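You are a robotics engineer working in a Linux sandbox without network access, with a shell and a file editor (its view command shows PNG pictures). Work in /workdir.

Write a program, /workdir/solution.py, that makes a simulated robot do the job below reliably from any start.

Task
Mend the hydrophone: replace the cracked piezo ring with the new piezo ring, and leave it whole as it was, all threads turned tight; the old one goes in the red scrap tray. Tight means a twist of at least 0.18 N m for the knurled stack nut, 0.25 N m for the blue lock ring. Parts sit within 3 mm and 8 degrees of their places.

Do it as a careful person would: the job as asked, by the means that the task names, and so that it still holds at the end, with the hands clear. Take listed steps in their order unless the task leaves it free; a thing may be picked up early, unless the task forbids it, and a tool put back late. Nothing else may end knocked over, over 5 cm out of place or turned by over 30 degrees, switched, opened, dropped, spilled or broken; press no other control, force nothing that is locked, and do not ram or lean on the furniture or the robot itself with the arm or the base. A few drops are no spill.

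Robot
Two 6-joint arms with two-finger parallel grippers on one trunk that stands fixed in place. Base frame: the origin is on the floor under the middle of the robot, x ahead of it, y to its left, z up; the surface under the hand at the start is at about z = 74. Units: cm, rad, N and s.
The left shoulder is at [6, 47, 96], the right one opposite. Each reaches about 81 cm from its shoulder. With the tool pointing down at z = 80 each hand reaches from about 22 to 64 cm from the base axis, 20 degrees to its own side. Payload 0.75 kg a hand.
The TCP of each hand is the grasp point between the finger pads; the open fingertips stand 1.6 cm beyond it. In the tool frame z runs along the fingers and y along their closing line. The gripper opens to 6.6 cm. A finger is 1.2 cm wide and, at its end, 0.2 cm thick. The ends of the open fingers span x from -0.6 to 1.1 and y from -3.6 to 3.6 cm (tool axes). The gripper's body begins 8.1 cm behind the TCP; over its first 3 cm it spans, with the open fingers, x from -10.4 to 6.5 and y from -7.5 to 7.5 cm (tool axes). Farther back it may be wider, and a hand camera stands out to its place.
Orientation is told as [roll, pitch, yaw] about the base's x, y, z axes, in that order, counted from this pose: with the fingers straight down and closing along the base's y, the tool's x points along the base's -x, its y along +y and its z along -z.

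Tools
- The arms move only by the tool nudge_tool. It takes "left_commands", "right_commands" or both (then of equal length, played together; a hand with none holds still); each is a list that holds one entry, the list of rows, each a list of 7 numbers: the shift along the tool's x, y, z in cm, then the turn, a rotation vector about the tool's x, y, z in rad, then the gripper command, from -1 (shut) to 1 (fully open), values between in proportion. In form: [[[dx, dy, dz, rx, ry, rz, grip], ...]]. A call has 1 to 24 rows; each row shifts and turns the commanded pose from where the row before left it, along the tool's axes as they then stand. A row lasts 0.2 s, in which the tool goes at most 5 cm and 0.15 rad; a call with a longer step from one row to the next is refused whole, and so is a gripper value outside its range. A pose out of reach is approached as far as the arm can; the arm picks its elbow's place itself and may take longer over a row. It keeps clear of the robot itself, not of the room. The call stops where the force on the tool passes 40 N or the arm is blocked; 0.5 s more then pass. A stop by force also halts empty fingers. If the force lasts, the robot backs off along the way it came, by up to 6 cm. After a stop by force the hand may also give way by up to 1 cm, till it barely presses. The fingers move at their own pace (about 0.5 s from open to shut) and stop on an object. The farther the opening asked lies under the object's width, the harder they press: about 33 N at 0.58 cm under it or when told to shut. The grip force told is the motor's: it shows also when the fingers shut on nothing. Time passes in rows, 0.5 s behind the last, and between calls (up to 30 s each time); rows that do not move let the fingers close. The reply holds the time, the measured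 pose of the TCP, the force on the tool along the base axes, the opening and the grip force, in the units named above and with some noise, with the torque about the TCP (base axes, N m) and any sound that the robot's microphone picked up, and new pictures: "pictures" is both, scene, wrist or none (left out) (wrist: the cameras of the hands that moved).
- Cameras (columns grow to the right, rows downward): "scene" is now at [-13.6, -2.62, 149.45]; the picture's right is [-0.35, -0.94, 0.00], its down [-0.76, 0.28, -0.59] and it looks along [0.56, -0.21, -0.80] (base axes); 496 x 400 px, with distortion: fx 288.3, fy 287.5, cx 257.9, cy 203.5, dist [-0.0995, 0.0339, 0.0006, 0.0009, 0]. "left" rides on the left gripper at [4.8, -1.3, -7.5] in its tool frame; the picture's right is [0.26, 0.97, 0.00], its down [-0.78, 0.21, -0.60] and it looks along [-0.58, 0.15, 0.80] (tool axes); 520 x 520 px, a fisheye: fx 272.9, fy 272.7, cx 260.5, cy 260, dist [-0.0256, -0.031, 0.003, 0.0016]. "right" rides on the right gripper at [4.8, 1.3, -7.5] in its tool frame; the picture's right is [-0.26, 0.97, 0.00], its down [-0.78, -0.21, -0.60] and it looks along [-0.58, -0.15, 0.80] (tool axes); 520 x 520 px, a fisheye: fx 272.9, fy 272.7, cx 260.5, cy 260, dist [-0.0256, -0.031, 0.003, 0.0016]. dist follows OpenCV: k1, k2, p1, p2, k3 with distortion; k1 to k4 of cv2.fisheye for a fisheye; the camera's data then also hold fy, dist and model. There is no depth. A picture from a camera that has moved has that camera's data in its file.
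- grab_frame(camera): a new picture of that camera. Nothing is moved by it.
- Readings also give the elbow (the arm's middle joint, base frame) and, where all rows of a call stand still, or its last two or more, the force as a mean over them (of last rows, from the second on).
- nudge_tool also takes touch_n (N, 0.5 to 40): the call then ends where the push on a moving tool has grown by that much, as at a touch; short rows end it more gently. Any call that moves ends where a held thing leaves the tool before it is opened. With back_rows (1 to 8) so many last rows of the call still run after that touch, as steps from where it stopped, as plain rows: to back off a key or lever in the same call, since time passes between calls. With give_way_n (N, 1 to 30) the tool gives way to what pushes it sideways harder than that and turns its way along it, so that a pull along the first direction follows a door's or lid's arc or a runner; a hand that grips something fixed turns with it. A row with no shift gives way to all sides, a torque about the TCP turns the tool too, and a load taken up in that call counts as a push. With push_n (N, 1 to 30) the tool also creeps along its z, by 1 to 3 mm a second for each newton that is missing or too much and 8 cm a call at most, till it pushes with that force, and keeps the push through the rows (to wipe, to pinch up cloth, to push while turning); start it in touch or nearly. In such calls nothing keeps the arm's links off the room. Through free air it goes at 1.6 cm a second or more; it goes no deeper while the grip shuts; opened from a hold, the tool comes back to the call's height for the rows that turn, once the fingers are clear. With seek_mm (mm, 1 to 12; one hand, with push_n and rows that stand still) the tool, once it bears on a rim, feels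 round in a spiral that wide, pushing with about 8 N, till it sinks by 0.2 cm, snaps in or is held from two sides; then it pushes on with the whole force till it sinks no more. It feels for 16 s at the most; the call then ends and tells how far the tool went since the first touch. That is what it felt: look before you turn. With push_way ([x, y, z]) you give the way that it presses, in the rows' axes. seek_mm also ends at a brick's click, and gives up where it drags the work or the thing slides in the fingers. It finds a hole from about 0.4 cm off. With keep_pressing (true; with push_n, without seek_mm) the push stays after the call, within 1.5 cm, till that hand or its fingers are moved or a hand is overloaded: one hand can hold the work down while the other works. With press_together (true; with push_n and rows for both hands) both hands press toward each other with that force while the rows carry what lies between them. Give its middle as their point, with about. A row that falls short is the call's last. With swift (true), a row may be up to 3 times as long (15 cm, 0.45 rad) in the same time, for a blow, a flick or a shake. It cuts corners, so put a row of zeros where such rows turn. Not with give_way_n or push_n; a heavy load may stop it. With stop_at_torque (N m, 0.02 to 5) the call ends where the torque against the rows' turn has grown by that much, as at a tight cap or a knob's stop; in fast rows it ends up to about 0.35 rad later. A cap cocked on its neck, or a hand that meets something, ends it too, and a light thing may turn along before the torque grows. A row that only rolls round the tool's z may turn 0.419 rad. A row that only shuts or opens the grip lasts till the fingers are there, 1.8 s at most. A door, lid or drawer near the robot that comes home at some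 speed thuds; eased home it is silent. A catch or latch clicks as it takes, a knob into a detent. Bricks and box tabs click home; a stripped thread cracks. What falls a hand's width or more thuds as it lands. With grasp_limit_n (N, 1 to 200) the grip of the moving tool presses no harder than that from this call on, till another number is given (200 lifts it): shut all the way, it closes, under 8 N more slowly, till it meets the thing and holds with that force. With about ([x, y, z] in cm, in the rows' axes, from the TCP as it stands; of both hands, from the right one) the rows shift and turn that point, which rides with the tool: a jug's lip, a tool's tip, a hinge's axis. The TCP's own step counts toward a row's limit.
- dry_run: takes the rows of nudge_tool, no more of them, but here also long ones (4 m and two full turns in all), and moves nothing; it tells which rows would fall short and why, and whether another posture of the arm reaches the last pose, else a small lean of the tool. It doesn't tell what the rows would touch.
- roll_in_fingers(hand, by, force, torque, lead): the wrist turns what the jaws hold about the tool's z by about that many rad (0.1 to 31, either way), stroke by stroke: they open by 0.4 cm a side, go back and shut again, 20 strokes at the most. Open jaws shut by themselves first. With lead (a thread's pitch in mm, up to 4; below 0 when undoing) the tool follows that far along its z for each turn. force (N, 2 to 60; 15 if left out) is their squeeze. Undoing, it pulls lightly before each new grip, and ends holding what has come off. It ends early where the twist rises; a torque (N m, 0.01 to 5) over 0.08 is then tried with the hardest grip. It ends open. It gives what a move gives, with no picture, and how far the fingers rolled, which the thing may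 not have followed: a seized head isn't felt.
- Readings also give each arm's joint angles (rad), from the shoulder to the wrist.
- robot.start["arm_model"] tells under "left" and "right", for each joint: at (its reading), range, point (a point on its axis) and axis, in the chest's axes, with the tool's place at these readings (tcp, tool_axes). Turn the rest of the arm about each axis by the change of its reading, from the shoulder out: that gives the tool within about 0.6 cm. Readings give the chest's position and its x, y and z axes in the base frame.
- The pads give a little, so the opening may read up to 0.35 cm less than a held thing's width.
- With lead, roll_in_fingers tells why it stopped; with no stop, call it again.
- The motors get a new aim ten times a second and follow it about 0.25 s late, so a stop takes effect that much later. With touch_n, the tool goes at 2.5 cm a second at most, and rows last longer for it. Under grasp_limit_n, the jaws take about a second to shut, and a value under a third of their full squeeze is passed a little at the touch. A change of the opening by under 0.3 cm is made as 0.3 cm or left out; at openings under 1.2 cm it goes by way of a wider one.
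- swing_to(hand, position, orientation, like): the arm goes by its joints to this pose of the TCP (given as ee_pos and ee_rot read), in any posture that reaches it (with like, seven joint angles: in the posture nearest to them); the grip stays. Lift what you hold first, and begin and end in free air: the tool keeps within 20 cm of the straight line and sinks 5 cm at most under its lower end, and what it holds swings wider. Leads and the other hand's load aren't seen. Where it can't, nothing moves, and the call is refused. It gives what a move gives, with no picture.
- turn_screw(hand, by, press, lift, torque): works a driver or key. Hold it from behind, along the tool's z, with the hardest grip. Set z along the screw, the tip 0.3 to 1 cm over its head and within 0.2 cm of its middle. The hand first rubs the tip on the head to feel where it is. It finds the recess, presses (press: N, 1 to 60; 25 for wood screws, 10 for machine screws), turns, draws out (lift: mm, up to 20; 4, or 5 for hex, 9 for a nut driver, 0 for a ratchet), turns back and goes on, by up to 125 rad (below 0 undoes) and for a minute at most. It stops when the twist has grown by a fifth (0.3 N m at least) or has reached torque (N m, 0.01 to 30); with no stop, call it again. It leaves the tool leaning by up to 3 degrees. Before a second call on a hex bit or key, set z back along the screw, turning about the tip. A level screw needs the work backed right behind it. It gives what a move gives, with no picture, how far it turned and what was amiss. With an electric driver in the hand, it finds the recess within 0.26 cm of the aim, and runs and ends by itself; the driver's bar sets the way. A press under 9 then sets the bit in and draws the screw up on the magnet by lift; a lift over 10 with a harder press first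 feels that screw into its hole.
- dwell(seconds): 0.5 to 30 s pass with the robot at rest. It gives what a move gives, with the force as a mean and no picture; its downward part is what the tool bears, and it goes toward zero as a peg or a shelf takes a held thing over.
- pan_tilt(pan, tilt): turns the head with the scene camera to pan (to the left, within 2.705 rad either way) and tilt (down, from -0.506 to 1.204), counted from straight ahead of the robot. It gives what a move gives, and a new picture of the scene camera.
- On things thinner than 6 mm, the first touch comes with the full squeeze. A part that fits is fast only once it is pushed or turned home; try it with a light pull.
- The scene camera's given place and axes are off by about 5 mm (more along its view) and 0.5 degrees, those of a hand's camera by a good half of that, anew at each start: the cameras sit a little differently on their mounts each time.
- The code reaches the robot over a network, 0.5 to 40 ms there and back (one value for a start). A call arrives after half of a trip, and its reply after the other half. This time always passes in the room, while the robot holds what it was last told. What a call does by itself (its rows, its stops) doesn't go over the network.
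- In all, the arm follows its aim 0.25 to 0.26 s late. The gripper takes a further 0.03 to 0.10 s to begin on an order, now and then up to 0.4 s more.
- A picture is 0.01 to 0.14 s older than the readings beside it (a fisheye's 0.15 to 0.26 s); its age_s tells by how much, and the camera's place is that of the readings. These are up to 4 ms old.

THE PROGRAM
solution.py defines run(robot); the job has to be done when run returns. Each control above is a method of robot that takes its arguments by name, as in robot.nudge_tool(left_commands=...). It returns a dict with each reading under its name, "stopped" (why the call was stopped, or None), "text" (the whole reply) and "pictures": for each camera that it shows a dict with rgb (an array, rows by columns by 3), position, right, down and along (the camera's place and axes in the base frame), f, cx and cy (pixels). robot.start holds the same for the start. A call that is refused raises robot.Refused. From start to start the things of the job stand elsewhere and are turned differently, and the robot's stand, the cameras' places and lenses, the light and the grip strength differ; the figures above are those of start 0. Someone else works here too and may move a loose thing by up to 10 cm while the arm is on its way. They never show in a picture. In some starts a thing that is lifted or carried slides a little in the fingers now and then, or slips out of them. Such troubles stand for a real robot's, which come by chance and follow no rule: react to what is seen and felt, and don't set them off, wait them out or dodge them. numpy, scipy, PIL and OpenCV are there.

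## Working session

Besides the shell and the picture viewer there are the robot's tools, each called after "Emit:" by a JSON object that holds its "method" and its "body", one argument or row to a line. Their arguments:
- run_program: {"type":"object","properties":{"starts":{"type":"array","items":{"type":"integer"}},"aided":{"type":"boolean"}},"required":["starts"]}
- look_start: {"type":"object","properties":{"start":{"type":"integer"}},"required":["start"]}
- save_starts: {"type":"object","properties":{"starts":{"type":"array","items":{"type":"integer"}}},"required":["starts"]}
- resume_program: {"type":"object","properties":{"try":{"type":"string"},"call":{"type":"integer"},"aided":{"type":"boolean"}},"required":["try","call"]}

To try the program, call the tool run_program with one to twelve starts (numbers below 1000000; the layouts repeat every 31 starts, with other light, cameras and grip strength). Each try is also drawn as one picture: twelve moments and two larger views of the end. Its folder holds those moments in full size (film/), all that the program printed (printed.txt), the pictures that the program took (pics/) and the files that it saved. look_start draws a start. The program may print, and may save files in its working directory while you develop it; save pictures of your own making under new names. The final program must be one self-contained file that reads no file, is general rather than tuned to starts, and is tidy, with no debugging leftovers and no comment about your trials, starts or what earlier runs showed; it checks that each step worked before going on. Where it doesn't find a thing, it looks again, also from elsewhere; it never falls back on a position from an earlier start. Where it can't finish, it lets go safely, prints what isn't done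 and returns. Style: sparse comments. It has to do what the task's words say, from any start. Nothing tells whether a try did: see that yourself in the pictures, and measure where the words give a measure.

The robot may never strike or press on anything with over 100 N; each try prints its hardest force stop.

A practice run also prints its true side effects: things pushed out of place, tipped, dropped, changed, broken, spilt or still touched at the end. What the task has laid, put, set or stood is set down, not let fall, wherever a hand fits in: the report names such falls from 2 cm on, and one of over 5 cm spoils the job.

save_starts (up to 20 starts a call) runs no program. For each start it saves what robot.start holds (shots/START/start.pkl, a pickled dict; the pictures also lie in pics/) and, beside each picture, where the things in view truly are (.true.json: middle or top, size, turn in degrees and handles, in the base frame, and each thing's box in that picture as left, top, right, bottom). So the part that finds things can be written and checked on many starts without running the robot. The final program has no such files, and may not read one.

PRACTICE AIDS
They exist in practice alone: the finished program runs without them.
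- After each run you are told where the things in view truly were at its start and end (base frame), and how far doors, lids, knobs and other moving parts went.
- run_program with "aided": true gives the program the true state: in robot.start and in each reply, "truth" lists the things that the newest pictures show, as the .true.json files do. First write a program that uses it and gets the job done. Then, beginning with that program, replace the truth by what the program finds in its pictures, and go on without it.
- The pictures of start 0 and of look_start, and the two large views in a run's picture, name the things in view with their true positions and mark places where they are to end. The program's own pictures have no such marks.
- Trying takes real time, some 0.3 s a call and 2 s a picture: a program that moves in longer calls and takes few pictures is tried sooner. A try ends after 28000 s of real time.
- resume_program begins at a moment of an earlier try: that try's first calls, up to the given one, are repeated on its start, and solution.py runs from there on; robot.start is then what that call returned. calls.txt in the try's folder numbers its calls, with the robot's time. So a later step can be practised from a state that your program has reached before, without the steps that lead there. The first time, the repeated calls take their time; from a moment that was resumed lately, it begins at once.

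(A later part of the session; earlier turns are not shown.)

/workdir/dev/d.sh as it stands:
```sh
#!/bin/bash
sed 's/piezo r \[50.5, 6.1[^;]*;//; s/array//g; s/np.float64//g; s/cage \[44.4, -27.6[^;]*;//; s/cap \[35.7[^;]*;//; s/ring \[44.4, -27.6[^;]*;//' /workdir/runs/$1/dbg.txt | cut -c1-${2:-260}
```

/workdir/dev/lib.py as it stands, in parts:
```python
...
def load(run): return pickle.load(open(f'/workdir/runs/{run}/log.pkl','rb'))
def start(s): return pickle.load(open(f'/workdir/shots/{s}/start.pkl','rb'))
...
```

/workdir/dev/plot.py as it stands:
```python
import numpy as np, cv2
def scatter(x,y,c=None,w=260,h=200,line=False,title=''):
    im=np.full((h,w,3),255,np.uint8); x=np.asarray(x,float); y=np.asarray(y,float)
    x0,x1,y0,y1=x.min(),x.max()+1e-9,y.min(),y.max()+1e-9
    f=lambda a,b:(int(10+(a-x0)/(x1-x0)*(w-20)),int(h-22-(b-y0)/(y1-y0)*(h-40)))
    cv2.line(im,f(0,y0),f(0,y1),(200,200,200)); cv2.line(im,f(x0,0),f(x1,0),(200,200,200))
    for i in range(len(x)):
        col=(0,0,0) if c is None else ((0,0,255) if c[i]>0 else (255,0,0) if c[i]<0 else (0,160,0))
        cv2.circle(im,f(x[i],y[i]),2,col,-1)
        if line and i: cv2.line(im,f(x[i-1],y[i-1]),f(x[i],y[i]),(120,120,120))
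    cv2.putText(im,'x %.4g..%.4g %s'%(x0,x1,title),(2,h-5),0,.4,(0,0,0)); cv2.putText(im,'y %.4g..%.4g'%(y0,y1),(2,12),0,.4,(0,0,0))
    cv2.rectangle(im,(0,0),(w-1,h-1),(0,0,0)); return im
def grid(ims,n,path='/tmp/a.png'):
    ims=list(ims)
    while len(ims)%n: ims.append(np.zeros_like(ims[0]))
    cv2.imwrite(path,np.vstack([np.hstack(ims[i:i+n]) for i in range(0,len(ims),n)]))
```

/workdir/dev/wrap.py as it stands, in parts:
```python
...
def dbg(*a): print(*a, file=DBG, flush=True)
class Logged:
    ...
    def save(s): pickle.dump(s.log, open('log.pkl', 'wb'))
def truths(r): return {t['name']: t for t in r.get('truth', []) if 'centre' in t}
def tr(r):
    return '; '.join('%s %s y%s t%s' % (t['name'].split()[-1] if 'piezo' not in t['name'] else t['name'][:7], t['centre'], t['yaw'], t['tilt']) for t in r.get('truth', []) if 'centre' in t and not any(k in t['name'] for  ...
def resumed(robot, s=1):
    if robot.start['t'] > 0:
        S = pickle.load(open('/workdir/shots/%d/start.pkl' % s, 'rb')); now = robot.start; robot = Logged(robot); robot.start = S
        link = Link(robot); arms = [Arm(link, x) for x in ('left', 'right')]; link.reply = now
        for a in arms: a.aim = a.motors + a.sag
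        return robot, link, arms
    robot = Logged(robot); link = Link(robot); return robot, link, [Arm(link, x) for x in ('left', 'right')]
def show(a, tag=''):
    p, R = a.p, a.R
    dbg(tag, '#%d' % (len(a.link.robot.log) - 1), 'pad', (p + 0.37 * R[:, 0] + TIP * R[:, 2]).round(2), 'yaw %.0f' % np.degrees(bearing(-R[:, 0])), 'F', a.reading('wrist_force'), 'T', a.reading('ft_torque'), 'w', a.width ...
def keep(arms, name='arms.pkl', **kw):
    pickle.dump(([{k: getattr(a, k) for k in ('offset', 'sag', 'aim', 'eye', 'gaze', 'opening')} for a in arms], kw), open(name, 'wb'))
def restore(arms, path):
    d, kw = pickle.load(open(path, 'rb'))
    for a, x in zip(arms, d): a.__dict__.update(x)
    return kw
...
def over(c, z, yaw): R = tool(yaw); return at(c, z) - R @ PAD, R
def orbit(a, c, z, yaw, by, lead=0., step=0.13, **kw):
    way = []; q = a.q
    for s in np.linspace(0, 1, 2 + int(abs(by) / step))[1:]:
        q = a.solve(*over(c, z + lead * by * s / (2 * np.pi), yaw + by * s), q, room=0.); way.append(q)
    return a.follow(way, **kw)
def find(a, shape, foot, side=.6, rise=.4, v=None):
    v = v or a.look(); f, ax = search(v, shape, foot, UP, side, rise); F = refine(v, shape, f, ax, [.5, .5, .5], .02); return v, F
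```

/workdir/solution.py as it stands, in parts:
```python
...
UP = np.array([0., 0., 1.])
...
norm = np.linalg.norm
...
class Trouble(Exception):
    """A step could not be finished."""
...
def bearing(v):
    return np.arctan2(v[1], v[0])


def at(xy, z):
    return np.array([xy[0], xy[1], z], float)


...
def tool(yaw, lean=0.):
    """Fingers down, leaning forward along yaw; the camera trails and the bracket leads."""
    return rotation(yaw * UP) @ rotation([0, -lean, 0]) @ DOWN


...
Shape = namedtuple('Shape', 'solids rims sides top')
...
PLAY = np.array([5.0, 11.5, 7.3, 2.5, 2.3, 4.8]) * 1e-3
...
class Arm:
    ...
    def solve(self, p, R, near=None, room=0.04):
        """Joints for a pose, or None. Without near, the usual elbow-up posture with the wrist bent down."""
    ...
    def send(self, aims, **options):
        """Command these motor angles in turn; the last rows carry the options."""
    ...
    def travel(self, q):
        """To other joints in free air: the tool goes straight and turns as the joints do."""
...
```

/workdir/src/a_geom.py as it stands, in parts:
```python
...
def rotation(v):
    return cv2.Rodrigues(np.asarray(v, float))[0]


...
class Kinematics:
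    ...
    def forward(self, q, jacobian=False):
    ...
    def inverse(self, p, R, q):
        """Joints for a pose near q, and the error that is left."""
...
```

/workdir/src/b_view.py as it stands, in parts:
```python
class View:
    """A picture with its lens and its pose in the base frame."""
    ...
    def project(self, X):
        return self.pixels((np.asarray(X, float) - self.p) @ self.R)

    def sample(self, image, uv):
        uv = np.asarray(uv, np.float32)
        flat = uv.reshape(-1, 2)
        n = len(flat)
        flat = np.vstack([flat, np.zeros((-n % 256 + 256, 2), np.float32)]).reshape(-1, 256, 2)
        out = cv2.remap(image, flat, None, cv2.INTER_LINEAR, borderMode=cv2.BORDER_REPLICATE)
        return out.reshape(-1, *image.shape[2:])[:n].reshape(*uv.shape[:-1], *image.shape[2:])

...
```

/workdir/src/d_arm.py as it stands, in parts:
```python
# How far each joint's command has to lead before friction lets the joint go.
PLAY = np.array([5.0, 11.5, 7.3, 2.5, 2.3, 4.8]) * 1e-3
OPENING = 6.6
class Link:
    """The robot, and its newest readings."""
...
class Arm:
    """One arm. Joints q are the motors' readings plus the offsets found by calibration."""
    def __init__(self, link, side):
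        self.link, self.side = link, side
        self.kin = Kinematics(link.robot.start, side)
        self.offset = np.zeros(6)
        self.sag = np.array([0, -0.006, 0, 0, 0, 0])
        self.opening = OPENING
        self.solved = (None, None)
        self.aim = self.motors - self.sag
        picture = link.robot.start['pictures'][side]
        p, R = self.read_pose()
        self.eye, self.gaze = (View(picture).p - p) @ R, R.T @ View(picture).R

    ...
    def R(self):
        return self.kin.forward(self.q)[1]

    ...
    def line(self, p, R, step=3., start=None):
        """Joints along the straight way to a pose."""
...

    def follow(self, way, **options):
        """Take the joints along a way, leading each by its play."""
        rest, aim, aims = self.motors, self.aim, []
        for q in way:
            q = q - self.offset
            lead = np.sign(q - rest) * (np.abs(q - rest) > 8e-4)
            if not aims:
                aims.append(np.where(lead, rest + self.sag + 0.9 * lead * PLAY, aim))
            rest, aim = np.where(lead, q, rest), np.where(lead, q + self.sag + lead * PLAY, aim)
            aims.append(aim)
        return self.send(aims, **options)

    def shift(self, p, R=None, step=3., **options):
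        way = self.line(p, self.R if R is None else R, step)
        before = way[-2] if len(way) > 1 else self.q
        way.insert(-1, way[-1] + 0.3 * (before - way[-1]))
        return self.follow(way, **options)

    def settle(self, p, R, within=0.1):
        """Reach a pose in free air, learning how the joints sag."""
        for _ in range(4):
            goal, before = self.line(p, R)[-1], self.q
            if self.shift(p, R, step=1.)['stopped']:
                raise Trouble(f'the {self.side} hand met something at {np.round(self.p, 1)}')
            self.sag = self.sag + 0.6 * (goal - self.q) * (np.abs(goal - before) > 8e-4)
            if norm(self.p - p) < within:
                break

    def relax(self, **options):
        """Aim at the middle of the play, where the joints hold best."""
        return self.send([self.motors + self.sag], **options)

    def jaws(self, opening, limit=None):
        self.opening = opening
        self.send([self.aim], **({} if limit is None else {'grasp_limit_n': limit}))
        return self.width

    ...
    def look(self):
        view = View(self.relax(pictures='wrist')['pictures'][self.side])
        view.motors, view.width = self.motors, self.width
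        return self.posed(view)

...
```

View /tmp/a.png

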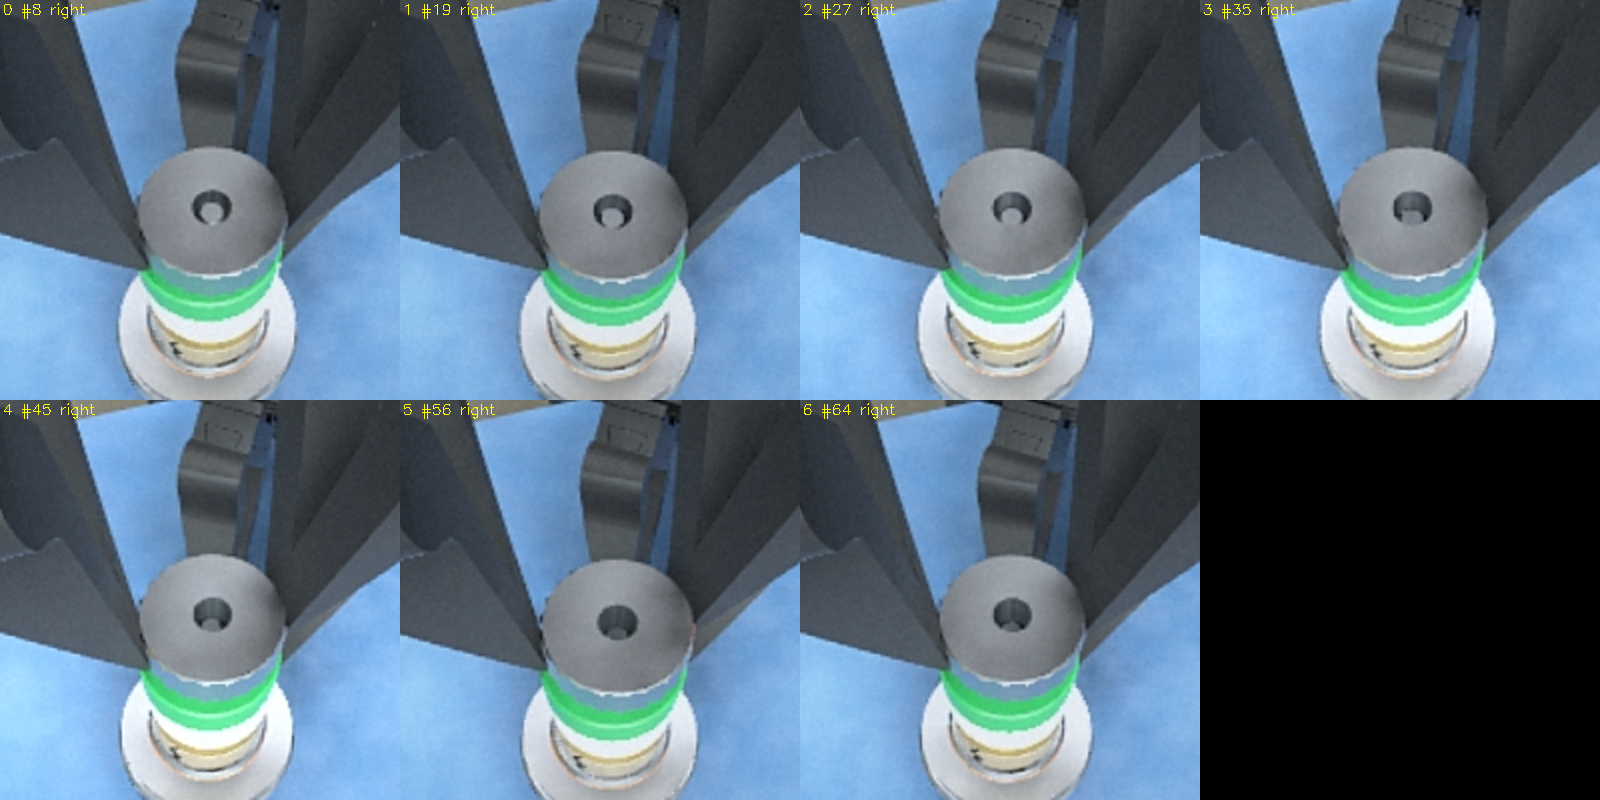

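```bash
cd /workdir; cat > dev/an16.py <<'E'
from lib import *
def trace(run,side='right',s=None):
    L=load(run)
    class Rb: start=start(s) if s is not None else L[0][2]
    l=Link(Rb); a=Arm(l,side); l.reply=L[0][2]; c=a.motors+a.sag if s is not None else a.aim; p,R=a.kin.forward(c); out=[]
    for i,(n,k,r) in enumerate(L[1:],1):
        m0=a.motors; l.reply=r
        if side+'_commands' in k:
            cs=[]
            for row in k[side+'_commands'][0]:
                p=p+R@row[:3]; R=R@rotation(row[3:6]); c=a.kin.inverse(p,R,c)[0]; cs.append(c)
            out.append((i,np.array(cs),m0,a.motors,np.array(r[side+'_ee_pos']),r,np.array(r[side+'_joint angles'])[a.kin.used]))
    return out,a
if __name__=='__main__':
    T,a=trace('027_start1',s=1); c0=T[0][1][-1]
    for i,cs,m0,m,p,r,raw in T:
        if 36<i<62: print(i,len(cs),'dc',((cs[-1]-c0)*1e3).round(1),'dq',((m-m0)*1e3).round(1),'c-q',((cs[-1]-m)*1e3).round(1),p,raw)
        c0=cs[-1]
E
python3 dev/an16.py
```

```text
37 24 dc [ -17.8    7.8  -27.6    8.8   16.9 2919.7] dq [  -6.5   21.1  -30.3    7.1   18.7 2919.8] c-q [ -9.4 -23.1   8.5   0.9  -1.3  -0.5] [ 44.38 -15.3   85.73] [0.689 0.613 1.347 0.003 1.187 0.494]
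38 14 dc [   7.9  -19.2   34.3    0.2  -16.3 1780.8] dq [  -8.7  -13.6   26.5    5.7  -13.  1771.1] c-q [  7.2 -28.7  16.2  -4.6  -4.6   9.3] [ 44.24 -15.84  85.67] [0.681 0.599 1.374 0.009 1.173 2.267]
39 3 dc [-0.  -0.  -0.6 -4.5  4.6  0. ] dq [ 0.5 -0.7  0.9 -1.   1.9  1.9] c-q [  6.7 -28.   14.8  -8.1  -1.8   7.4] [ 44.19 -15.87  85.68] [0.681 0.599 1.375 0.009 1.175 2.269]
40 3 dc [ 0.  -3.6  1.3 -3.1  1.6  3.3] dq [ 1.7 -3.9  4.  -4.4 -1.9  6.4] c-q [  5.  -27.8  12.   -6.7   1.7   4.2] [ 44.15 -15.9   85.76] [0.682 0.593 1.381 0.003 1.171 2.274]
41 3 dc [ -9.5  -0.7 -16.3  -0.3   2.8 -10.1] dq [-0.4 -3.3 -2.5 -5.3  4.7  1.6] c-q [ -4.  -25.2  -1.7  -1.7  -0.2  -7.5] [ 44.24 -15.98  85.99] [ 0.682  0.592  1.377 -0.003  1.178  2.278]
42 1 dc [0. 0. 0. 0. 0. 0.] dq [-0.5 -0.5 -5.6  0.   6.1 -0.5] c-q [ -3.6 -24.7   3.9  -1.7  -6.3  -7. ] [ 44.3  -15.96  86.17] [ 0.682  0.592  1.37  -0.003  1.183  2.276]
43 24 dc [   18.9    17.8   -19.3    -0.7    13.2 -2920.5] dq [   12.2    18.1   -33.8    -0.3    10.9 -2911.7] c-q [  3.2 -25.   18.4  -2.2  -4.  -15.8] [ 44.43 -15.06  86.21] [ 0.695  0.609  1.337 -0.002  1.194 -0.637]
44 14 dc [   -8.7   -20.1    34.5    -0.2   -16.4 -1782.3] dq [    1.2   -18.1    31.3    -1.6    -9.2 -1787.2] c-q [ -6.7 -27.   21.6  -0.8 -11.2 -10.9] [ 43.93 -15.44  86.24] [ 0.696  0.592  1.37  -0.003  1.185 -2.423]
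45 1 dc [  7.6  12.3 -16.1  -3.    8.9   9. ] dq [-0.3  0.5 -0.9  0.7  1.1 -1.5] c-q [  1.1 -15.2   6.4  -4.5  -3.5  -0.4] [ 43.93 -15.44  86.24] [ 0.696  0.59   1.37  -0.003  1.185 -2.426]
46 1 dc [0. 0. 0. 0. 0. 0.] dq [ 0.4 -0.9  1.2 -1.4 -1.8 -1.1] c-q [  0.7 -14.3   5.2  -3.   -1.7   0.7] [ 43.94 -15.44  86.25] [ 0.696  0.59   1.368 -0.003  1.185 -2.426]
47 24 dc [ -17.     8.   -20.4    8.1    8.7 2920.9] dq [ -12.4   18.2  -20.6    7.5    4.9 2908.8] c-q [ -3.9 -24.4   5.4  -2.5   2.1  12.8] [ 44.54 -15.57  85.92] [0.682 0.609 1.349 0.002 1.189 0.483]
48 14 dc [   7.9  -19.2   34.3    0.2  -16.3 1780.8] dq [  -1.1  -16.8   31.1   -3.1  -10.2 1790.1] c-q [  5.1 -26.9   8.5   0.8  -4.    3.5] [ 44.13 -16.05  85.89] [0.682 0.59  1.382 0.    1.176 2.272]
49 3 dc [-10.   -0.1 -14.5   0.2  -0.    0.1] dq [ 1.6 -1.6  1.  -2.4 -6.7  3.5] c-q [ -6.4 -25.4  -7.    3.4   2.6   0.1] [ 44.2  -15.95  85.94] [ 0.682  0.59   1.382 -0.002  1.173  2.276]
50 3 dc [-0.7 23.  -3.3  3.2  4.6 -9.6] dq [ -1.6   2.2 -13.4   4.7  10.1  -4.4] c-q [-5.5 -4.6  3.1  1.9 -2.9 -5.1] [ 44.35 -15.82  86.2 ] [0.682 0.593 1.367 0.    1.183 2.272]
51 3 dc [  0.  -23.4  19.4  -0.   -6.2  10.1] dq [-4.4  0.2  7.6  3.8 -6.8 -0.8] c-q [ -1.1 -28.2  14.9  -1.9  -2.3   5.8] [ 44.36 -16.    85.98] [0.679 0.593 1.374 0.005 1.176 2.272]
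52 3 dc [ 8.8 -0.8 -0.1 -4.5  7.1  0.9] dq [ 0.  -4.   8.3  0.1  3.5  2. ] c-q [  7.6 -25.    6.5  -6.5   1.3   4.7] [ 44.13 -16.18  85.95] [0.679 0.588 1.382 0.005 1.18  2.274]
53 1 dc [0. 0. 0. 0. 0. 0.] dq [ 1.  -0.3 -0.9 -9.1  0.5  7.5] c-q [  6.6 -24.6   7.4   2.7   0.8  -2.8] [ 44.22 -16.26  85.99] [ 0.679  0.588  1.384 -0.002  1.18   2.281]
54 24 dc [   12.3    18.8   -33.4    -2.6    13.5 -2927.6] dq [   17.     25.3   -47.9     0.3    13.7 -2917.2] c-q [  1.9 -31.2  21.8  -0.2   0.6 -13.2] [ 44.44 -14.97  86.06] [ 0.696  0.614  1.333 -0.003  1.194 -0.635]
55 14 dc [   -8.7   -20.1    34.5    -0.2   -16.4 -1782.3] dq [    2.7   -25.9    47.      1.1   -15.7 -1786.7] c-q [ -9.5 -25.4   9.3  -1.5  -0.1  -8.9] [ 43.64 -15.44  86.04] [ 0.698  0.586  1.382 -0.003  1.178 -2.423]
56 1 dc [10.6 10.5 -2.2 -0.8 -1.1  9.2] dq [ 0.1 -0.6  1.4 -0.  -0.8 -0.9] c-q [  1.  -14.3   5.8  -2.3  -0.3   1.2] [ 43.62 -15.45  86.03] [ 0.698  0.586  1.382 -0.002  1.178 -2.424]
57 1 dc [0. 0. 0. 0. 0. 0.] dq [ 0.5  0.  -0.5 -1.4 -1.1  1. ] c-q [  0.5 -14.3   6.3  -0.8   0.8   0.2] [ 43.65 -15.43  86.04] [ 0.698  0.586  1.382 -0.003  1.176 -2.424]
58 24 dc [ -19.9    9.8  -34.4    5.9   18.6 2920.8] dq [ -13.2   23.5  -38.8    7.2   18.  2916.1] c-q [ -6.2 -28.1  10.7  -2.1   1.4   4.9] [ 44.48 -15.43  85.95] [0.686 0.611 1.344 0.003 1.194 0.494]
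59 14 dc [   7.9  -19.3   34.3    0.2  -16.3 1780.8] dq [  -4.5  -21.6   37.1   -2.1  -18.6 1778.3] c-q [  6.2 -25.8   7.9   0.2   3.7   7.4] [ 44.19 -16.01  85.99] [0.681 0.588 1.382 0.002 1.173 2.272]
60 3 dc [ -0.    0.  -14.6  -0.    4.6  -0.6] dq [-0.  -0.8 -5.   0.7  6.6  1.7] c-q [  6.3 -24.9  -1.7  -0.6   1.7   5.1] [ 44.21 -15.98  86.17] [0.681 0.588 1.377 0.002 1.182 2.274]
61 1 dc [0. 0. 0. 0. 0. 0.] dq [ 0.6 -0.8 -6.2 -2.1  4.7  1.4] c-q [  5.7 -24.1   4.5   1.5  -3.    3.7] [ 44.3  -15.92  86.38] [0.681 0.588 1.37  0.002 1.187 2.274]
```

```bash
cd /workdir; cat > dev/f4.py <<'E'
def run(robot):
    robot, link, arms = resumed(robot); a = arms[1]; out = {}
    rng = np.random.default_rng(0)
    try:
        a.travel(a.solve(np.array([44, -20, 95.]), tool(.6))); c0 = a.aim.copy(); o = []
        for k in np.r_[np.arange(0, 12), np.arange(12, -12, -1), np.arange(-12, 6)]:
            c = c0 + k * np.array([1.2, 2.5, 2, 1, 1, 1.2]) * 1e-3; a.send([c]); o.append(np.r_[c, a.motors, a.p])
        out['ramp'] = np.array(o); o = []
        for k in range(4):
            c = c0 + (-1) ** k * 2 * PLAY
            for j in range(6): a.send([c]); o.append(np.r_[c, a.motors, a.p])
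        out['step'] = np.array(o)
        for name, seq in (('d1', [(-1) ** i * s for i, s in enumerate(np.linspace(3, 0, 12))]), ('d2', [(-1) ** (i // 2) * s for i, s in enumerate(np.repeat(np.linspace(2, .4, 8), 2))] + [0]), ('d3', [(-1) ** i * s for i, s in enumerate(np.linspace(6, 0, 16))])):
            o = []
            for k in range(14):
                c = c0 + rng.normal(size=6) * 0.008; a.send([c + s * PLAY * [1, 1, -1, 1, 1, 1] for s in seq]); o.append(np.r_[c, a.motors, a.p - a.kin.forward(c)[0]])
            o = out[name] = np.array(o); dbg(name, 'joint', (o[:, :6] - o[:, 6:12]).mean(0) * 1e3, (o[:, :6] - o[:, 6:12]).std(0) * 1e3, 'mm', o[:, 12:].std(0) * 10)
    finally:
        robot.save(); pickle.dump(out, open('fr.pkl', 'wb'))
E
cat src/*.py dev/wrap.py dev/f4.py > solution.py
```

```text
(no output)
```

Emit:
{"method": "run_program", "body": {
  "starts": [1]
}}

```text
start 1: the program ran to its end; ended at 210 s after 121 calls; force stops 0; side effects: none; picture: runs/028_start1/film.png
truly, at the start (base frame, cm): hydrophone body middle [45.4, -7.0, 79.5], turned -87.0 degrees; piezo ring middle [50.5, 6.1, 74.7], turned 87.0 degrees; yellow guard cage middle [44.7, -7.0, 82.7], turned -87.0 degrees; black hydrophone cap middle [44.7, -7.0, 82.3], turned -87.0 degrees; blue lock ring middle [44.7, -7.0, 78.9], turned -87.0 degrees; red scrap tray top [39.5, 2.8, 74.4], turned -177.0 degrees; red scrap tray middle [39.5, 2.8, 75.2], turned -177.0 degrees; yellow jack plug middle [33.1, 26.9, 74.7], turned 177.0 degrees; red jack plug middle [36.8, 26.9, 74.7], turned 177.0 degrees; white jack plug middle [29.4, 26.9, 74.7], turned 177.0 degrees; blue jack plug middle [40.5, 26.9, 74.7], turned 177.0 degrees; green jack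 plug middle [44.2, 26.9, 74.7], turned 177.0 degrees; microphone foot middle [38.1, -42.9, 76.4], turned -105.0 degrees; microphone foot middle [31.1, -42.9, 76.4], turned -80.0 degrees; microphone foot middle [45.1, -42.9, 76.4], turned -65.0 degrees; hydrophone leaflet middle [71.8, -10.1, 87.3], turned -97.0 degrees
truly, at the end (base frame, cm): hydrophone body middle [45.4, -7.0, 79.5], turned -87.0 degrees; piezo ring middle [50.5, 6.1, 74.7], turned 87.0 degrees; yellow guard cage middle [44.7, -7.0, 82.7], turned -87.0 degrees; black hydrophone cap middle [44.7, -7.0, 82.3], turned -87.0 degrees; blue lock ring middle [44.7, -7.0, 78.9], turned -87.0 degrees; red scrap tray top [39.5, 2.8, 74.4], turned -177.0 degrees; red scrap tray middle [39.5, 2.8, 75.2], turned -177.0 degrees; microphone foot middle [45.1, -42.9, 76.4], turned -65.0 degrees; microphone foot middle [38.1, -42.9, 76.4], turned -105.0 degrees; hydrophone leaflet middle [71.8, -10.1, 87.3], turned -97.0 degrees; microphone foot middle [31.1, -42.9, 76.4], turned -80.0 degrees; yellow jack plug middle [33.1, 26.9, 74.7], turned 177.0 degrees; red jack plug middle [36.8, 26.9, 74.7], turned 177.0 degrees; white jack plug middle [29.4, 26.9, 74.7], turned 177.0 degrees; blue jack plug middle [40.5, 26.9, 74.7], turned 177.0 degrees; green jack plug middle [44.2, 26.9, 74.7], turned 177.0 degrees
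```

```bash
cd /workdir; cat runs/028_start1/dbg.txt; cat > /tmp/p.py <<'E'
import sys; sys.path.insert(0,'/workdir/dev')
from lib import *
o=pickle.load(open('/workdir/runs/028_start1/fr.pkl','rb')); r=o['ramp']; s=o['step']
ims=[scatter((r[:,j]-r[0,j])*1e3,(r[:,6+j]-r[0,j])*1e3,line=True,w=300,h=260,title='j%d'%(j+1)) for j in range(6)]
ims+=[scatter(np.arange(len(s)),(s[:,6+j]-r[0,j])*1e3,line=True,w=300,h=260) for j in range(6)]
grid(ims,6)
E
python3 /tmp/p.py
```

```text
d1 joint [-0.164  0.013 -1.938 -1.819 -0.446  0.402] [1.436 2.823 4.767 1.443 2.315 1.713] mm [0.938 0.742 1.34 ]
d2 joint [ 2.094  2.744 -4.485 -2.736 -1.397  2.461] [1.179 2.372 3.541 0.972 3.609 2.388] mm [0.916 0.504 0.917]
d3 joint [ 1.532  4.422 -9.823 -1.818  2.774  0.753] [2.183 3.256 6.449 0.999 4.439 2.957] mm [1.071 1.058 1.398]
```

View /tmp/a.png

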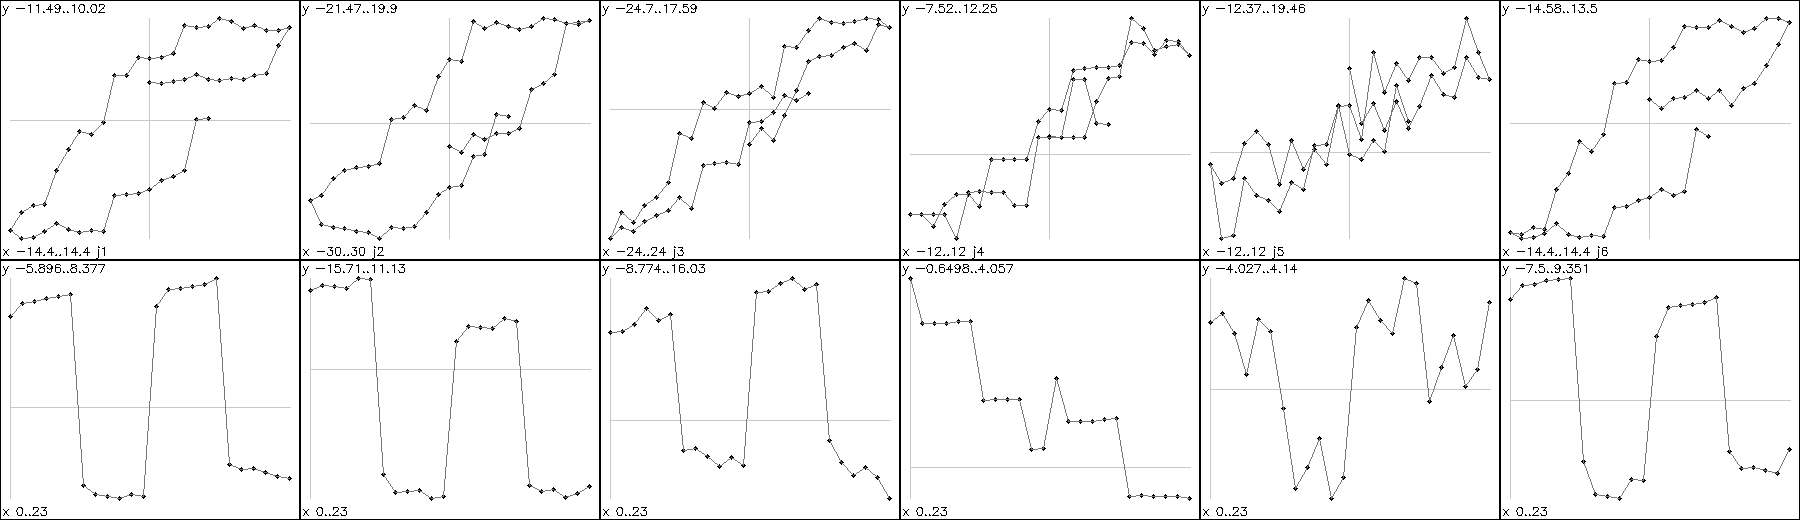

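```bash
cd /workdir; python3 - <<'E'
s=open('src/d_arm.py').read()
s=s.replace("[5.0, 11.5, 7.3, 2.5, 2.3, 4.8]","[5.0, 10.5, 5.5, 1.5, 1.5, 4.8]")
a=s.index("    def follow("); b=s.index("    def jaws(")
s=s[:a]+'''    def follow(self, way, **options):
        """Take the joints along a way, leading each by its play; end in the middle of it, where they hold best."""
        rest, lead, aims = self.motors, np.zeros(6), []
        for q in way:
            q = q - self.offset
            moves = np.abs(q - rest) > 0.2 * PLAY
            lead = np.where(moves, np.sign(q - rest), lead)
            if not aims:
                aims.append(rest + 0.8 * lead * PLAY)
            rest = np.where(moves, q, rest)
            aims.append(rest + lead * PLAY)
        return self.send(np.array([*aims, aims[-1], rest + 0.3 * lead * PLAY]) + self.sag, **options)

    def shift(self, p, R=None, step=3., **options):
        return self.follow(self.line(p, self.R if R is None else R, step), **options)

    def settle(self, p, R, within=0.1, step=1.):
        """Reach a pose in free air, learning how the joints sag."""
        for _ in range(7):
            way = self.line(p, R, step)
            if self.follow(way)['stopped']:
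                raise Trouble(f'the {self.side} hand met something at {np.round(self.p, 1)}')
            self.sag = self.sag + 0.3 * np.clip(way[-1] - self.q, -0.02, 0.02)
            if norm((self.p - p) * [1, 1, 0.8]) < within:
                break

'''+s[b:]
s=s.replace("self.relax(pictures='wrist')","self.send([self.aim], pictures='wrist')")
s=s.replace("self.aim = self.motors - self.sag","self.aim = self.motors + self.sag")
open('src/d_arm.py','w').write(s)
E
cat > dev/f5.py <<'E'
def run(robot):
    robot, link, arms = resumed(robot); a = arms[1]
    c = restore(arms[:], '/workdir/runs/027_start1/arms.pkl')['c']; a.sag = np.array([0, -.008, .003, 0, 0, 0]); a.opening = 0
    def T(name): t = truths(link.reply).get(name, {}); return t.get('centre'), t.get('yaw'), t.get('tilt')
    def st(p, R, **k):
        n = len(robot.log); a.settle(p, R, **k); dbg('    settle', len(robot.log) - n, ((a.p - p) * 10).round(1), (a.sag * 1e3).round(1))
    def park(xy, z):
        a.shift(*over(c, 88, yaw), step=1); a.travel(a.solve(*over(xy, 88, yaw))); st(*over(xy, z + 1, yaw), within=.2, step=3); a.shift(*over(xy, z - .1, yaw), step=.4); show(a, 'down')
        a.jaws(4); a.shift(*over(xy, 77.5, yaw)); a.look(); dbg(tr(link.reply)); a.shift(*over(xy, 88, yaw))
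    try:
        z = 85.2; yaw = bearing(-a.R[:, 0]) % (2 * np.pi)
        for i in range(5):
            a.shift(a.p + .5 * UP, step=.25); show(a, 'lift'); a.look(); n = T('knurled stack nut'); dbg(n, T('hydrophone body'))
            if n[0][2] > 85.45 and a.width > 2.2 and T('hydrophone body')[0][2] < 79.6: break
            a.jaws(3.5); z = n[0][2] - .15; a.shift(*over(c, z + .3, yaw)); orbit(a, c, z + .3, yaw, -1.6 - yaw); yaw = -1.6; st(*over(c, z, yaw))
            a.jaws(0, 20); show(a, 'grip'); orbit(a, c, z, yaw, 3 * np.pi / 2, 0.1); yaw += 3 * np.pi / 2; show(a, 'undo')
        else: return
        a.shift(*over(c, 87, yaw), step=.5); orbit(a, c, 87, yaw, -.5 - yaw + np.pi); yaw = np.pi - .5; a.look()
        park((34, -17), 74.3)
        for name, top, h, xy in (('green insulator', 84.1, 1., (34.5, -21.5)), ('piezo ring', 83.1, 1.4, (50, -23)), ('brass electrode', 81.7, .8, (40, -22)), ('cracked piezo ring', 80.9, 1.4, (51, -18.5))):
            a.travel(a.solve(*over(c, 88, yaw))); st(*over(c, 85.5, yaw), within=.2)
            v, F = find(a, Shape([(1.41, 0, h)], [(1.41, h)], [], h), at(c, top - h), rise=0); dbg(name, F); c = F.foot
            z = top - min(.7, h * .55); st(*over(c, z, yaw)); a.jaws(0, 15); show(a, 'grip'); a.look()
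            a.shift(*over(c, 86.5, yaw), step=.5); show(a, 'up'); a.look(); dbg(tr(link.reply))
            if a.width < 2.3: return
            park(xy, 74 + z - top + h)
        a.travel(a.solve(*over(c, 88, yaw))); a.look(); st(*over(c, 85.5, yaw), within=.2); a.look()
        keep(arms, c=c)
    finally:
        robot.save()
E
cat src/*.py dev/wrap.py dev/f5.py > solution.py
```

```text
(no output)
```

Emit:
{"method": "resume_program", "body": {
  "try": "027_start1",
  "call": 291,
  "aided": true
}}

```text
start 1: the program crashed; ended at 494 s after 36 calls; force stops 2, the hardest at 40 N; side effects: hy body is still touched; picture: runs/029_start1/film.png
truly, at the start (base frame, cm): hydrophone body middle [45.4, -7.0, 79.5], turned -87.0 degrees; piezo ring middle [50.5, 6.1, 74.7], turned 87.0 degrees; yellow guard cage middle [44.7, -7.0, 82.7], turned -87.0 degrees; black hydrophone cap middle [44.7, -7.0, 82.3], turned -87.0 degrees; blue lock ring middle [44.7, -7.0, 78.9], turned -87.0 degrees; red scrap tray top [39.5, 2.8, 74.4], turned -177.0 degrees; red scrap tray middle [39.5, 2.8, 75.2], turned -177.0 degrees; yellow jack plug middle [33.1, 26.9, 74.7], turned 177.0 degrees; red jack plug middle [36.8, 26.9, 74.7], turned 177.0 degrees; white jack plug middle [29.4, 26.9, 74.7], turned 177.0 degrees; blue jack plug middle [40.5, 26.9, 74.7], turned 177.0 degrees; green jack plug middle [44.2, 26.9, 74.7], turned 177.0 degrees; microphone foot middle [38.1, -42.9, 76.4], turned -105.0 degrees; microphone foot middle [31.1, -42.9, 76.4], turned -80.0 degrees; microphone foot middle [45.1, -42.9, 76.4], turned -65.0 degrees; hydrophone leaflet middle [71.8, -10.1, 87.3], turned -97.0 degrees
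truly, at the end (base frame, cm): hydrophone body middle [46.3, -16.8, 77.3], turned 42.0 degrees; piezo ring middle [50.5, 6.1, 74.7], turned 87.0 degrees; brass electrode middle [47.5, -18.1, 76.5], turned 42.0 degrees; piezo ring middle [48.3, -19.0, 76.5], turned 42.0 degrees; green insulator middle [49.1, -19.9, 76.5], turned -138.0 degrees; yellow guard cage middle [44.4, -27.6, 77.9], turned 71.0 degrees; knurled stack nut middle [34.5, -18.0, 74.4], turned -90.0 degrees; black hydrophone cap middle [35.7, -26.5, 77.5], turned 51.0 degrees; blue lock ring middle [44.4, -27.6, 74.7], turned -161.0 degrees; cracked piezo ring middle [46.8, -17.3, 76.5], turned 42.0 degrees; red scrap tray top [39.5, 2.8, 74.4], turned -177.0 degrees; red scrap tray middle [39.5, 2.8, 75.2], turned -177.0 degrees; microphone foot middle [38.1, -42.9, 76.4], turned -105.0 degrees; microphone foot middle [31.1, -42.9, 76.4], turned -80.0 degrees; microphone foot middle [45.1, -42.9, 76.4], turned -65.0 degrees; hydrophone leaflet middle [71.8, -10.1, 87.3], turned -97.0 degrees
Traceback (most recent call last):
  File "solution.py", line 615, in run
    a.travel(a.solve(*over(c, 88, yaw))); st(*over(c, 85.5, yaw), within=.2)
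    ~~~~~~~~^^^^^^^^^^^^^^^^^^^^^^^^^^^^
  File "solution.py", line 483, in travel
    raise Trouble(f'the {self.side} arm was stopped at {np.round(self.p, 1)}')
<run_path>.Trouble: the right arm was stopped at [ 37.3 -17.7  84.6]
```

```bash
cd /workdir; dev/d.sh 029_start1 300; tail -1 runs/029_start1/calls.txt
```

```text
lift #1 pad [ 44.44 -15.25  85.22] yaw 178 F [-3.3, -2.2, 3.6] T [0.07, 0.13, -0.02] w 2.4 18.3
([44.3, -15.4, 85.1], 34.0, 0) ([43.7, -15.0, 79.5], 54.0, 0)
    settle 7 [-0.6 -0.2 -2.5] [  1.  -38.3   6.2  -0.5   0.4  -4.1]
grip #14 pad [ 44.48 -15.4   84.72] yaw -92 F [4.4, 3.4, -0.8] T [0.02, 0.03, -0.04] w 2.5 17.9
undo #16 pad [ 44.42 -15.46  84.86] yaw 178 F [-0.2, -0.6, -1.8] T [0.1, -0.03, 0.0] w 2.5 18.5
lift #17 pad [ 44.35 -15.49  85.12] yaw 178 F [2.3, 2.0, -2.8] T [0.0, 0.01, 0.06] w 2.5 18.3
([44.3, -15.6, 85.5], -56.0, 2) ([43.8, -15.1, 79.5], 51.0, 0)
    settle 7 [ 5.9 -8.2 -4.2] [ 43.  -36.9  19.4   9.1   3.  -18.3]
down #31 pad [ 34.7  -17.7   74.69] yaw 150 F [6.2, -8.6, 6.0] T [0.92, 0.36, -0.36] w 2.5 17.8
body [43.4, -15.3, 79.5] y51.0 t0;  electrode [44.0, -15.7, 81.3] y52.0 t0; piezo r [44.0, -15.7, 82.4] y52.0 t0; insulator [44.1, -15.8, 83.6] y-41.0 t0;  nut [34.5, -18.0, 74.4] y-90.0 t0;   cracked [44.0, -15.7, 80.2] y52.0 t0
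   #35 stopped in row 7 (right hand): the force on the tool passed its limit at 40 N (the readings are from after the stop) (hand on the other arm); the commanded pose is now the measured one None
   #36 stopped in row 6 (left hand): the force on the tool passed its limit at 40 N (the readings are from after the stop) (hand on the other arm); the commanded pose is now the measured one None
327 494.1 s nudge_tool
```

```bash
cd /workdir; cat > /tmp/p.py <<'E'
import sys; sys.path.insert(0,'/workdir/dev')
from an16 import *
T,a=trace('029_start1',s=1); c0=T[0][1][-1]
for i,cs,m0,m,p,r,raw in T:
    if i<20: print(i,len(cs),'max c-q0',((cs[-2 if len(cs)>1 else -1]-m0)*1e3).round(0)[:5],'dq',((m-m0)*1e3).round(0)[:5],'c-q',((cs[-1]-m)*1e3).round(0),p,r['right_wrist_force'],r['right_grip_width'],r['left_ee_pos'])
print(load('029_start1')[5][2]['text'])
E
python3 /tmp/p.py
```

```text
1 6 max c-q0 [ -2.   6. -17.   3.  16.] dq [  0.   6. -11.  -0.  12.] c-q [-2.  7. -2.  3.  3. -6.] [ 43.94 -15.41  86.41] [-3.3, -2.2, 3.6] 2.4 [40.15, -13.21, 76.16]
2 1 max c-q0 [-2.  7. -2.  3.  3.] dq [ 0.  0. -0. -0.  0.] c-q [-2.  7. -2.  3.  3. -4.] [ 43.94 -15.41  86.41] [-3.3, -1.7, 4.7] 2.4 [40.15, -13.21, 76.16]
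3 1 max c-q0 [-2.  7. -2.  3.  3.] dq [ 0.  1. -1. -0.  3.] c-q [-2.  7. -1.  3. -0. -7.] [ 43.9  -15.42  86.41] [-1.8, -2.1, 0.4] 3.5 [40.14, -13.21, 76.16]
4 4 max c-q0 [ -9.   4.  15.   5. -11.] dq [-3.  7.  2. -0. -9.] c-q [-3.  4.  9.  4. -1. -6.] [ 44.02 -15.49  86.02] [1.2, 0.7, 2.1] 3.5 [40.14, -13.21, 76.16]
5 24 max c-q0 [-14.  39. -25.   6.  16.] dq [-11.  41. -29.   5.   9.] c-q [-4. -2.  5.  1.  6.  3.] [ 44.53 -15.63  84.77] [3.2, 3.1, -0.4] 3.5 [40.15, -13.21, 76.16]
6 16 max c-q0 [  3. -43.  40.   1. -10.] dq [ -2. -19.  27.   0. -11.] c-q [  2. -17.   9.  -0.   2.   1.] [ 44.26 -16.    84.96] [5.4, 4.1, -0.1] 3.5 [40.15, -13.2, 76.16]
7 5 max c-q0 [  6. -21.  16.  -2.  -7.] dq [  0.   1.  10.  -2. -10.] c-q [  2. -15.   3.   0.   4.  -0.] [ 44.17 -16.1   84.62] [5.1, 4.9, -1.5] 3.5 [40.15, -13.2, 76.16]
8 5 max c-q0 [  6. -28.   8.  -1.   6.] dq [ 0. -2.  2. -1.  6.] c-q [  3. -19.   2.   1.  -1.  -2.] [ 44.05 -16.22  84.66] [5.6, 3.7, -1.4] 3.5 [40.15, -13.2, 76.16]
9 5 max c-q0 [  6. -32.   7.   2.  -4.] dq [ 1. -9.  2. -0. -7.] c-q [  2. -16.   1.   2.   4.  -5.] [ 44.17 -16.08  85.05] [5.4, 4.9, -0.9] 3.5 [40.15, -13.2, 76.16]
10 5 max c-q0 [  6. -29.   6.   2.   7.] dq [ 2. -8.  1. -1.  1.] c-q [  1. -13.   0.   3.   5.  -6.] [ 44.14 -16.01  85.42] [5.2, 3.7, -1.0] 3.5 [40.15, -13.2, 76.16]
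11 4 max c-q0 [ -0. -25.  -1.   5.   7.] dq [-0. -1.  1.  2. -1.] c-q [  0. -17.  -2.   2.   7.  -2.] [ 44.14 -16.    85.45] [1.4, 1.9, -1.1] 3.5 [40.15, -13.2, 76.16]
12 4 max c-q0 [ -0. -28.  -1.   0.   9.] dq [ 1. -7. -1. -2.  9.] c-q [ -1. -14.  -1.   3.  -1.  -5.] [ 44.06 -16.03  85.8 ] [0.4, -0.4, -2.7] 3.5 [40.15, -13.2, 76.16]
13 4 max c-q0 [ -7. -24.  -1.   5.  -4.] dq [-2. -2. -1.  3. -4.] c-q [ -2. -15.  -1.   1.   1.  -4.] [ 44.17 -15.98  85.9 ] [0.7, 0.4, -2.5] 3.5 [40.15, -13.2, 76.16]
14 1 max c-q0 [ -2. -15.  -1.   1.   1.] dq [-0. -1.  1. -3. -8.] c-q [ -1. -14.  -2.   4.   9.  -5.] [ 44.32 -15.95  85.91] [4.4, 3.4, -0.8] 2.5 [40.14, -13.21, 76.15]
15 24 max c-q0 [ 14.  19. -31.   1.  25.] dq [  9.  18. -42.  -1.  28.] c-q [  5. -23.  12.   3.  -3.  -9.] [ 44.5  -15.24  86.17] [5.2, 3.1, -1.2] 2.5 [40.18, -13.14, 76.12]
16 16 max c-q0 [ -3. -43.  47.   2. -19.] dq [  2. -20.  39.  -1. -17.] c-q [ -2. -16.   4.   4.  -1.  -8.] [ 43.91 -15.62  86.06] [-0.2, -0.6, -1.8] 2.5 [40.2, -13.14, 76.12]
17 6 max c-q0 [ -1. -25. -13.   2.  16.] dq [ 0. -1. -7.  0. 15.] c-q [ -1. -16.  -2.   2.   1.  -2.] [ 43.86 -15.65  86.32] [2.3, 2.0, -2.8] 2.5 [40.2, -13.14, 76.12]
18 1 max c-q0 [ -1. -16.  -2.   2.   1.] dq [-0. -0. -1. -0.  1.] c-q [ -1. -16.  -1.   2.  -0.  -2.] [ 43.87 -15.65  86.34] [3.2, 2.6, -2.9] 2.5 [40.2, -13.14, 76.12]
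19 7 max c-q0 [ -1. -47. -22.   6.  37.] dq [  0. -25. -18.  -0.  37.] c-q [ -1. -14.  -1.   5.  -1.  -4.] [ 43.89 -15.62  88.1 ] [-1.9, -2.1, -1.4] 2.5 [40.2, -13.14, 76.12]
t: 442.6
left_ee_pos: [40.15, -13.21, 76.16]
left_ee_rot: [-0.014, 0.8, 2.445]
left_wrist_force: [-1.3, 0.2, 1.4]
left_ft_torque: [-0.03, 0.02, -0.06]
left_grip_width: 1.45
left_gripper_force: 32.7
left_joint angles: [1.148, 1.112, 0.0, 0.939, 2.349, -0.476, 1.059]
left_elbow: [18.1, 19.99, 103.89]
right_ee_pos: [44.53, -15.63, 84.77]
right_ee_rot: [-0.011, 0.03, 0.182]
right_wrist_force: [3.2, 3.1, -0.4]
right_ft_torque: [0.01, 0.08, 0.03]
right_grip_width: 3.5
right_gripper_force: 0.1
right_joint angles: [0.681, 0.641, 0.0, 1.332, 0.005, 1.203, 0.497]
right_elbow: [23.6, -32.7, 116.48]
right joints allow a turn about the tool's z of: [2.443, -3.491]
chest position: [-0.01, 0.01, 96.0]
chest axes: [[1.0, 0.0, 0.0], [0.0, 1.0, 0.0], [0.0, 0.0, 1.0]]
head pan, tilt: [0.059, 0.932]
```

```bash
cd /workdir
cat > dev/an17.py <<'E'
from lib import *
ims=[]
for s in list(range(0,20))+[36,40,42,47]:
    v=View(start(s)['pictures']['scene']); x,y=np.mgrid[75:20:-.25,45:-55:-.25]; o=v.sample(v.rgb,v.project(np.dstack([x,y,74.5+0*x])))
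    cv2.putText(o,str(s),(2,14),0,.5,(255,255,0)); ims.append(o[...,::-1])
grid(ims,4)
E
python3 dev/an17.py
```

```text
(no output)
```

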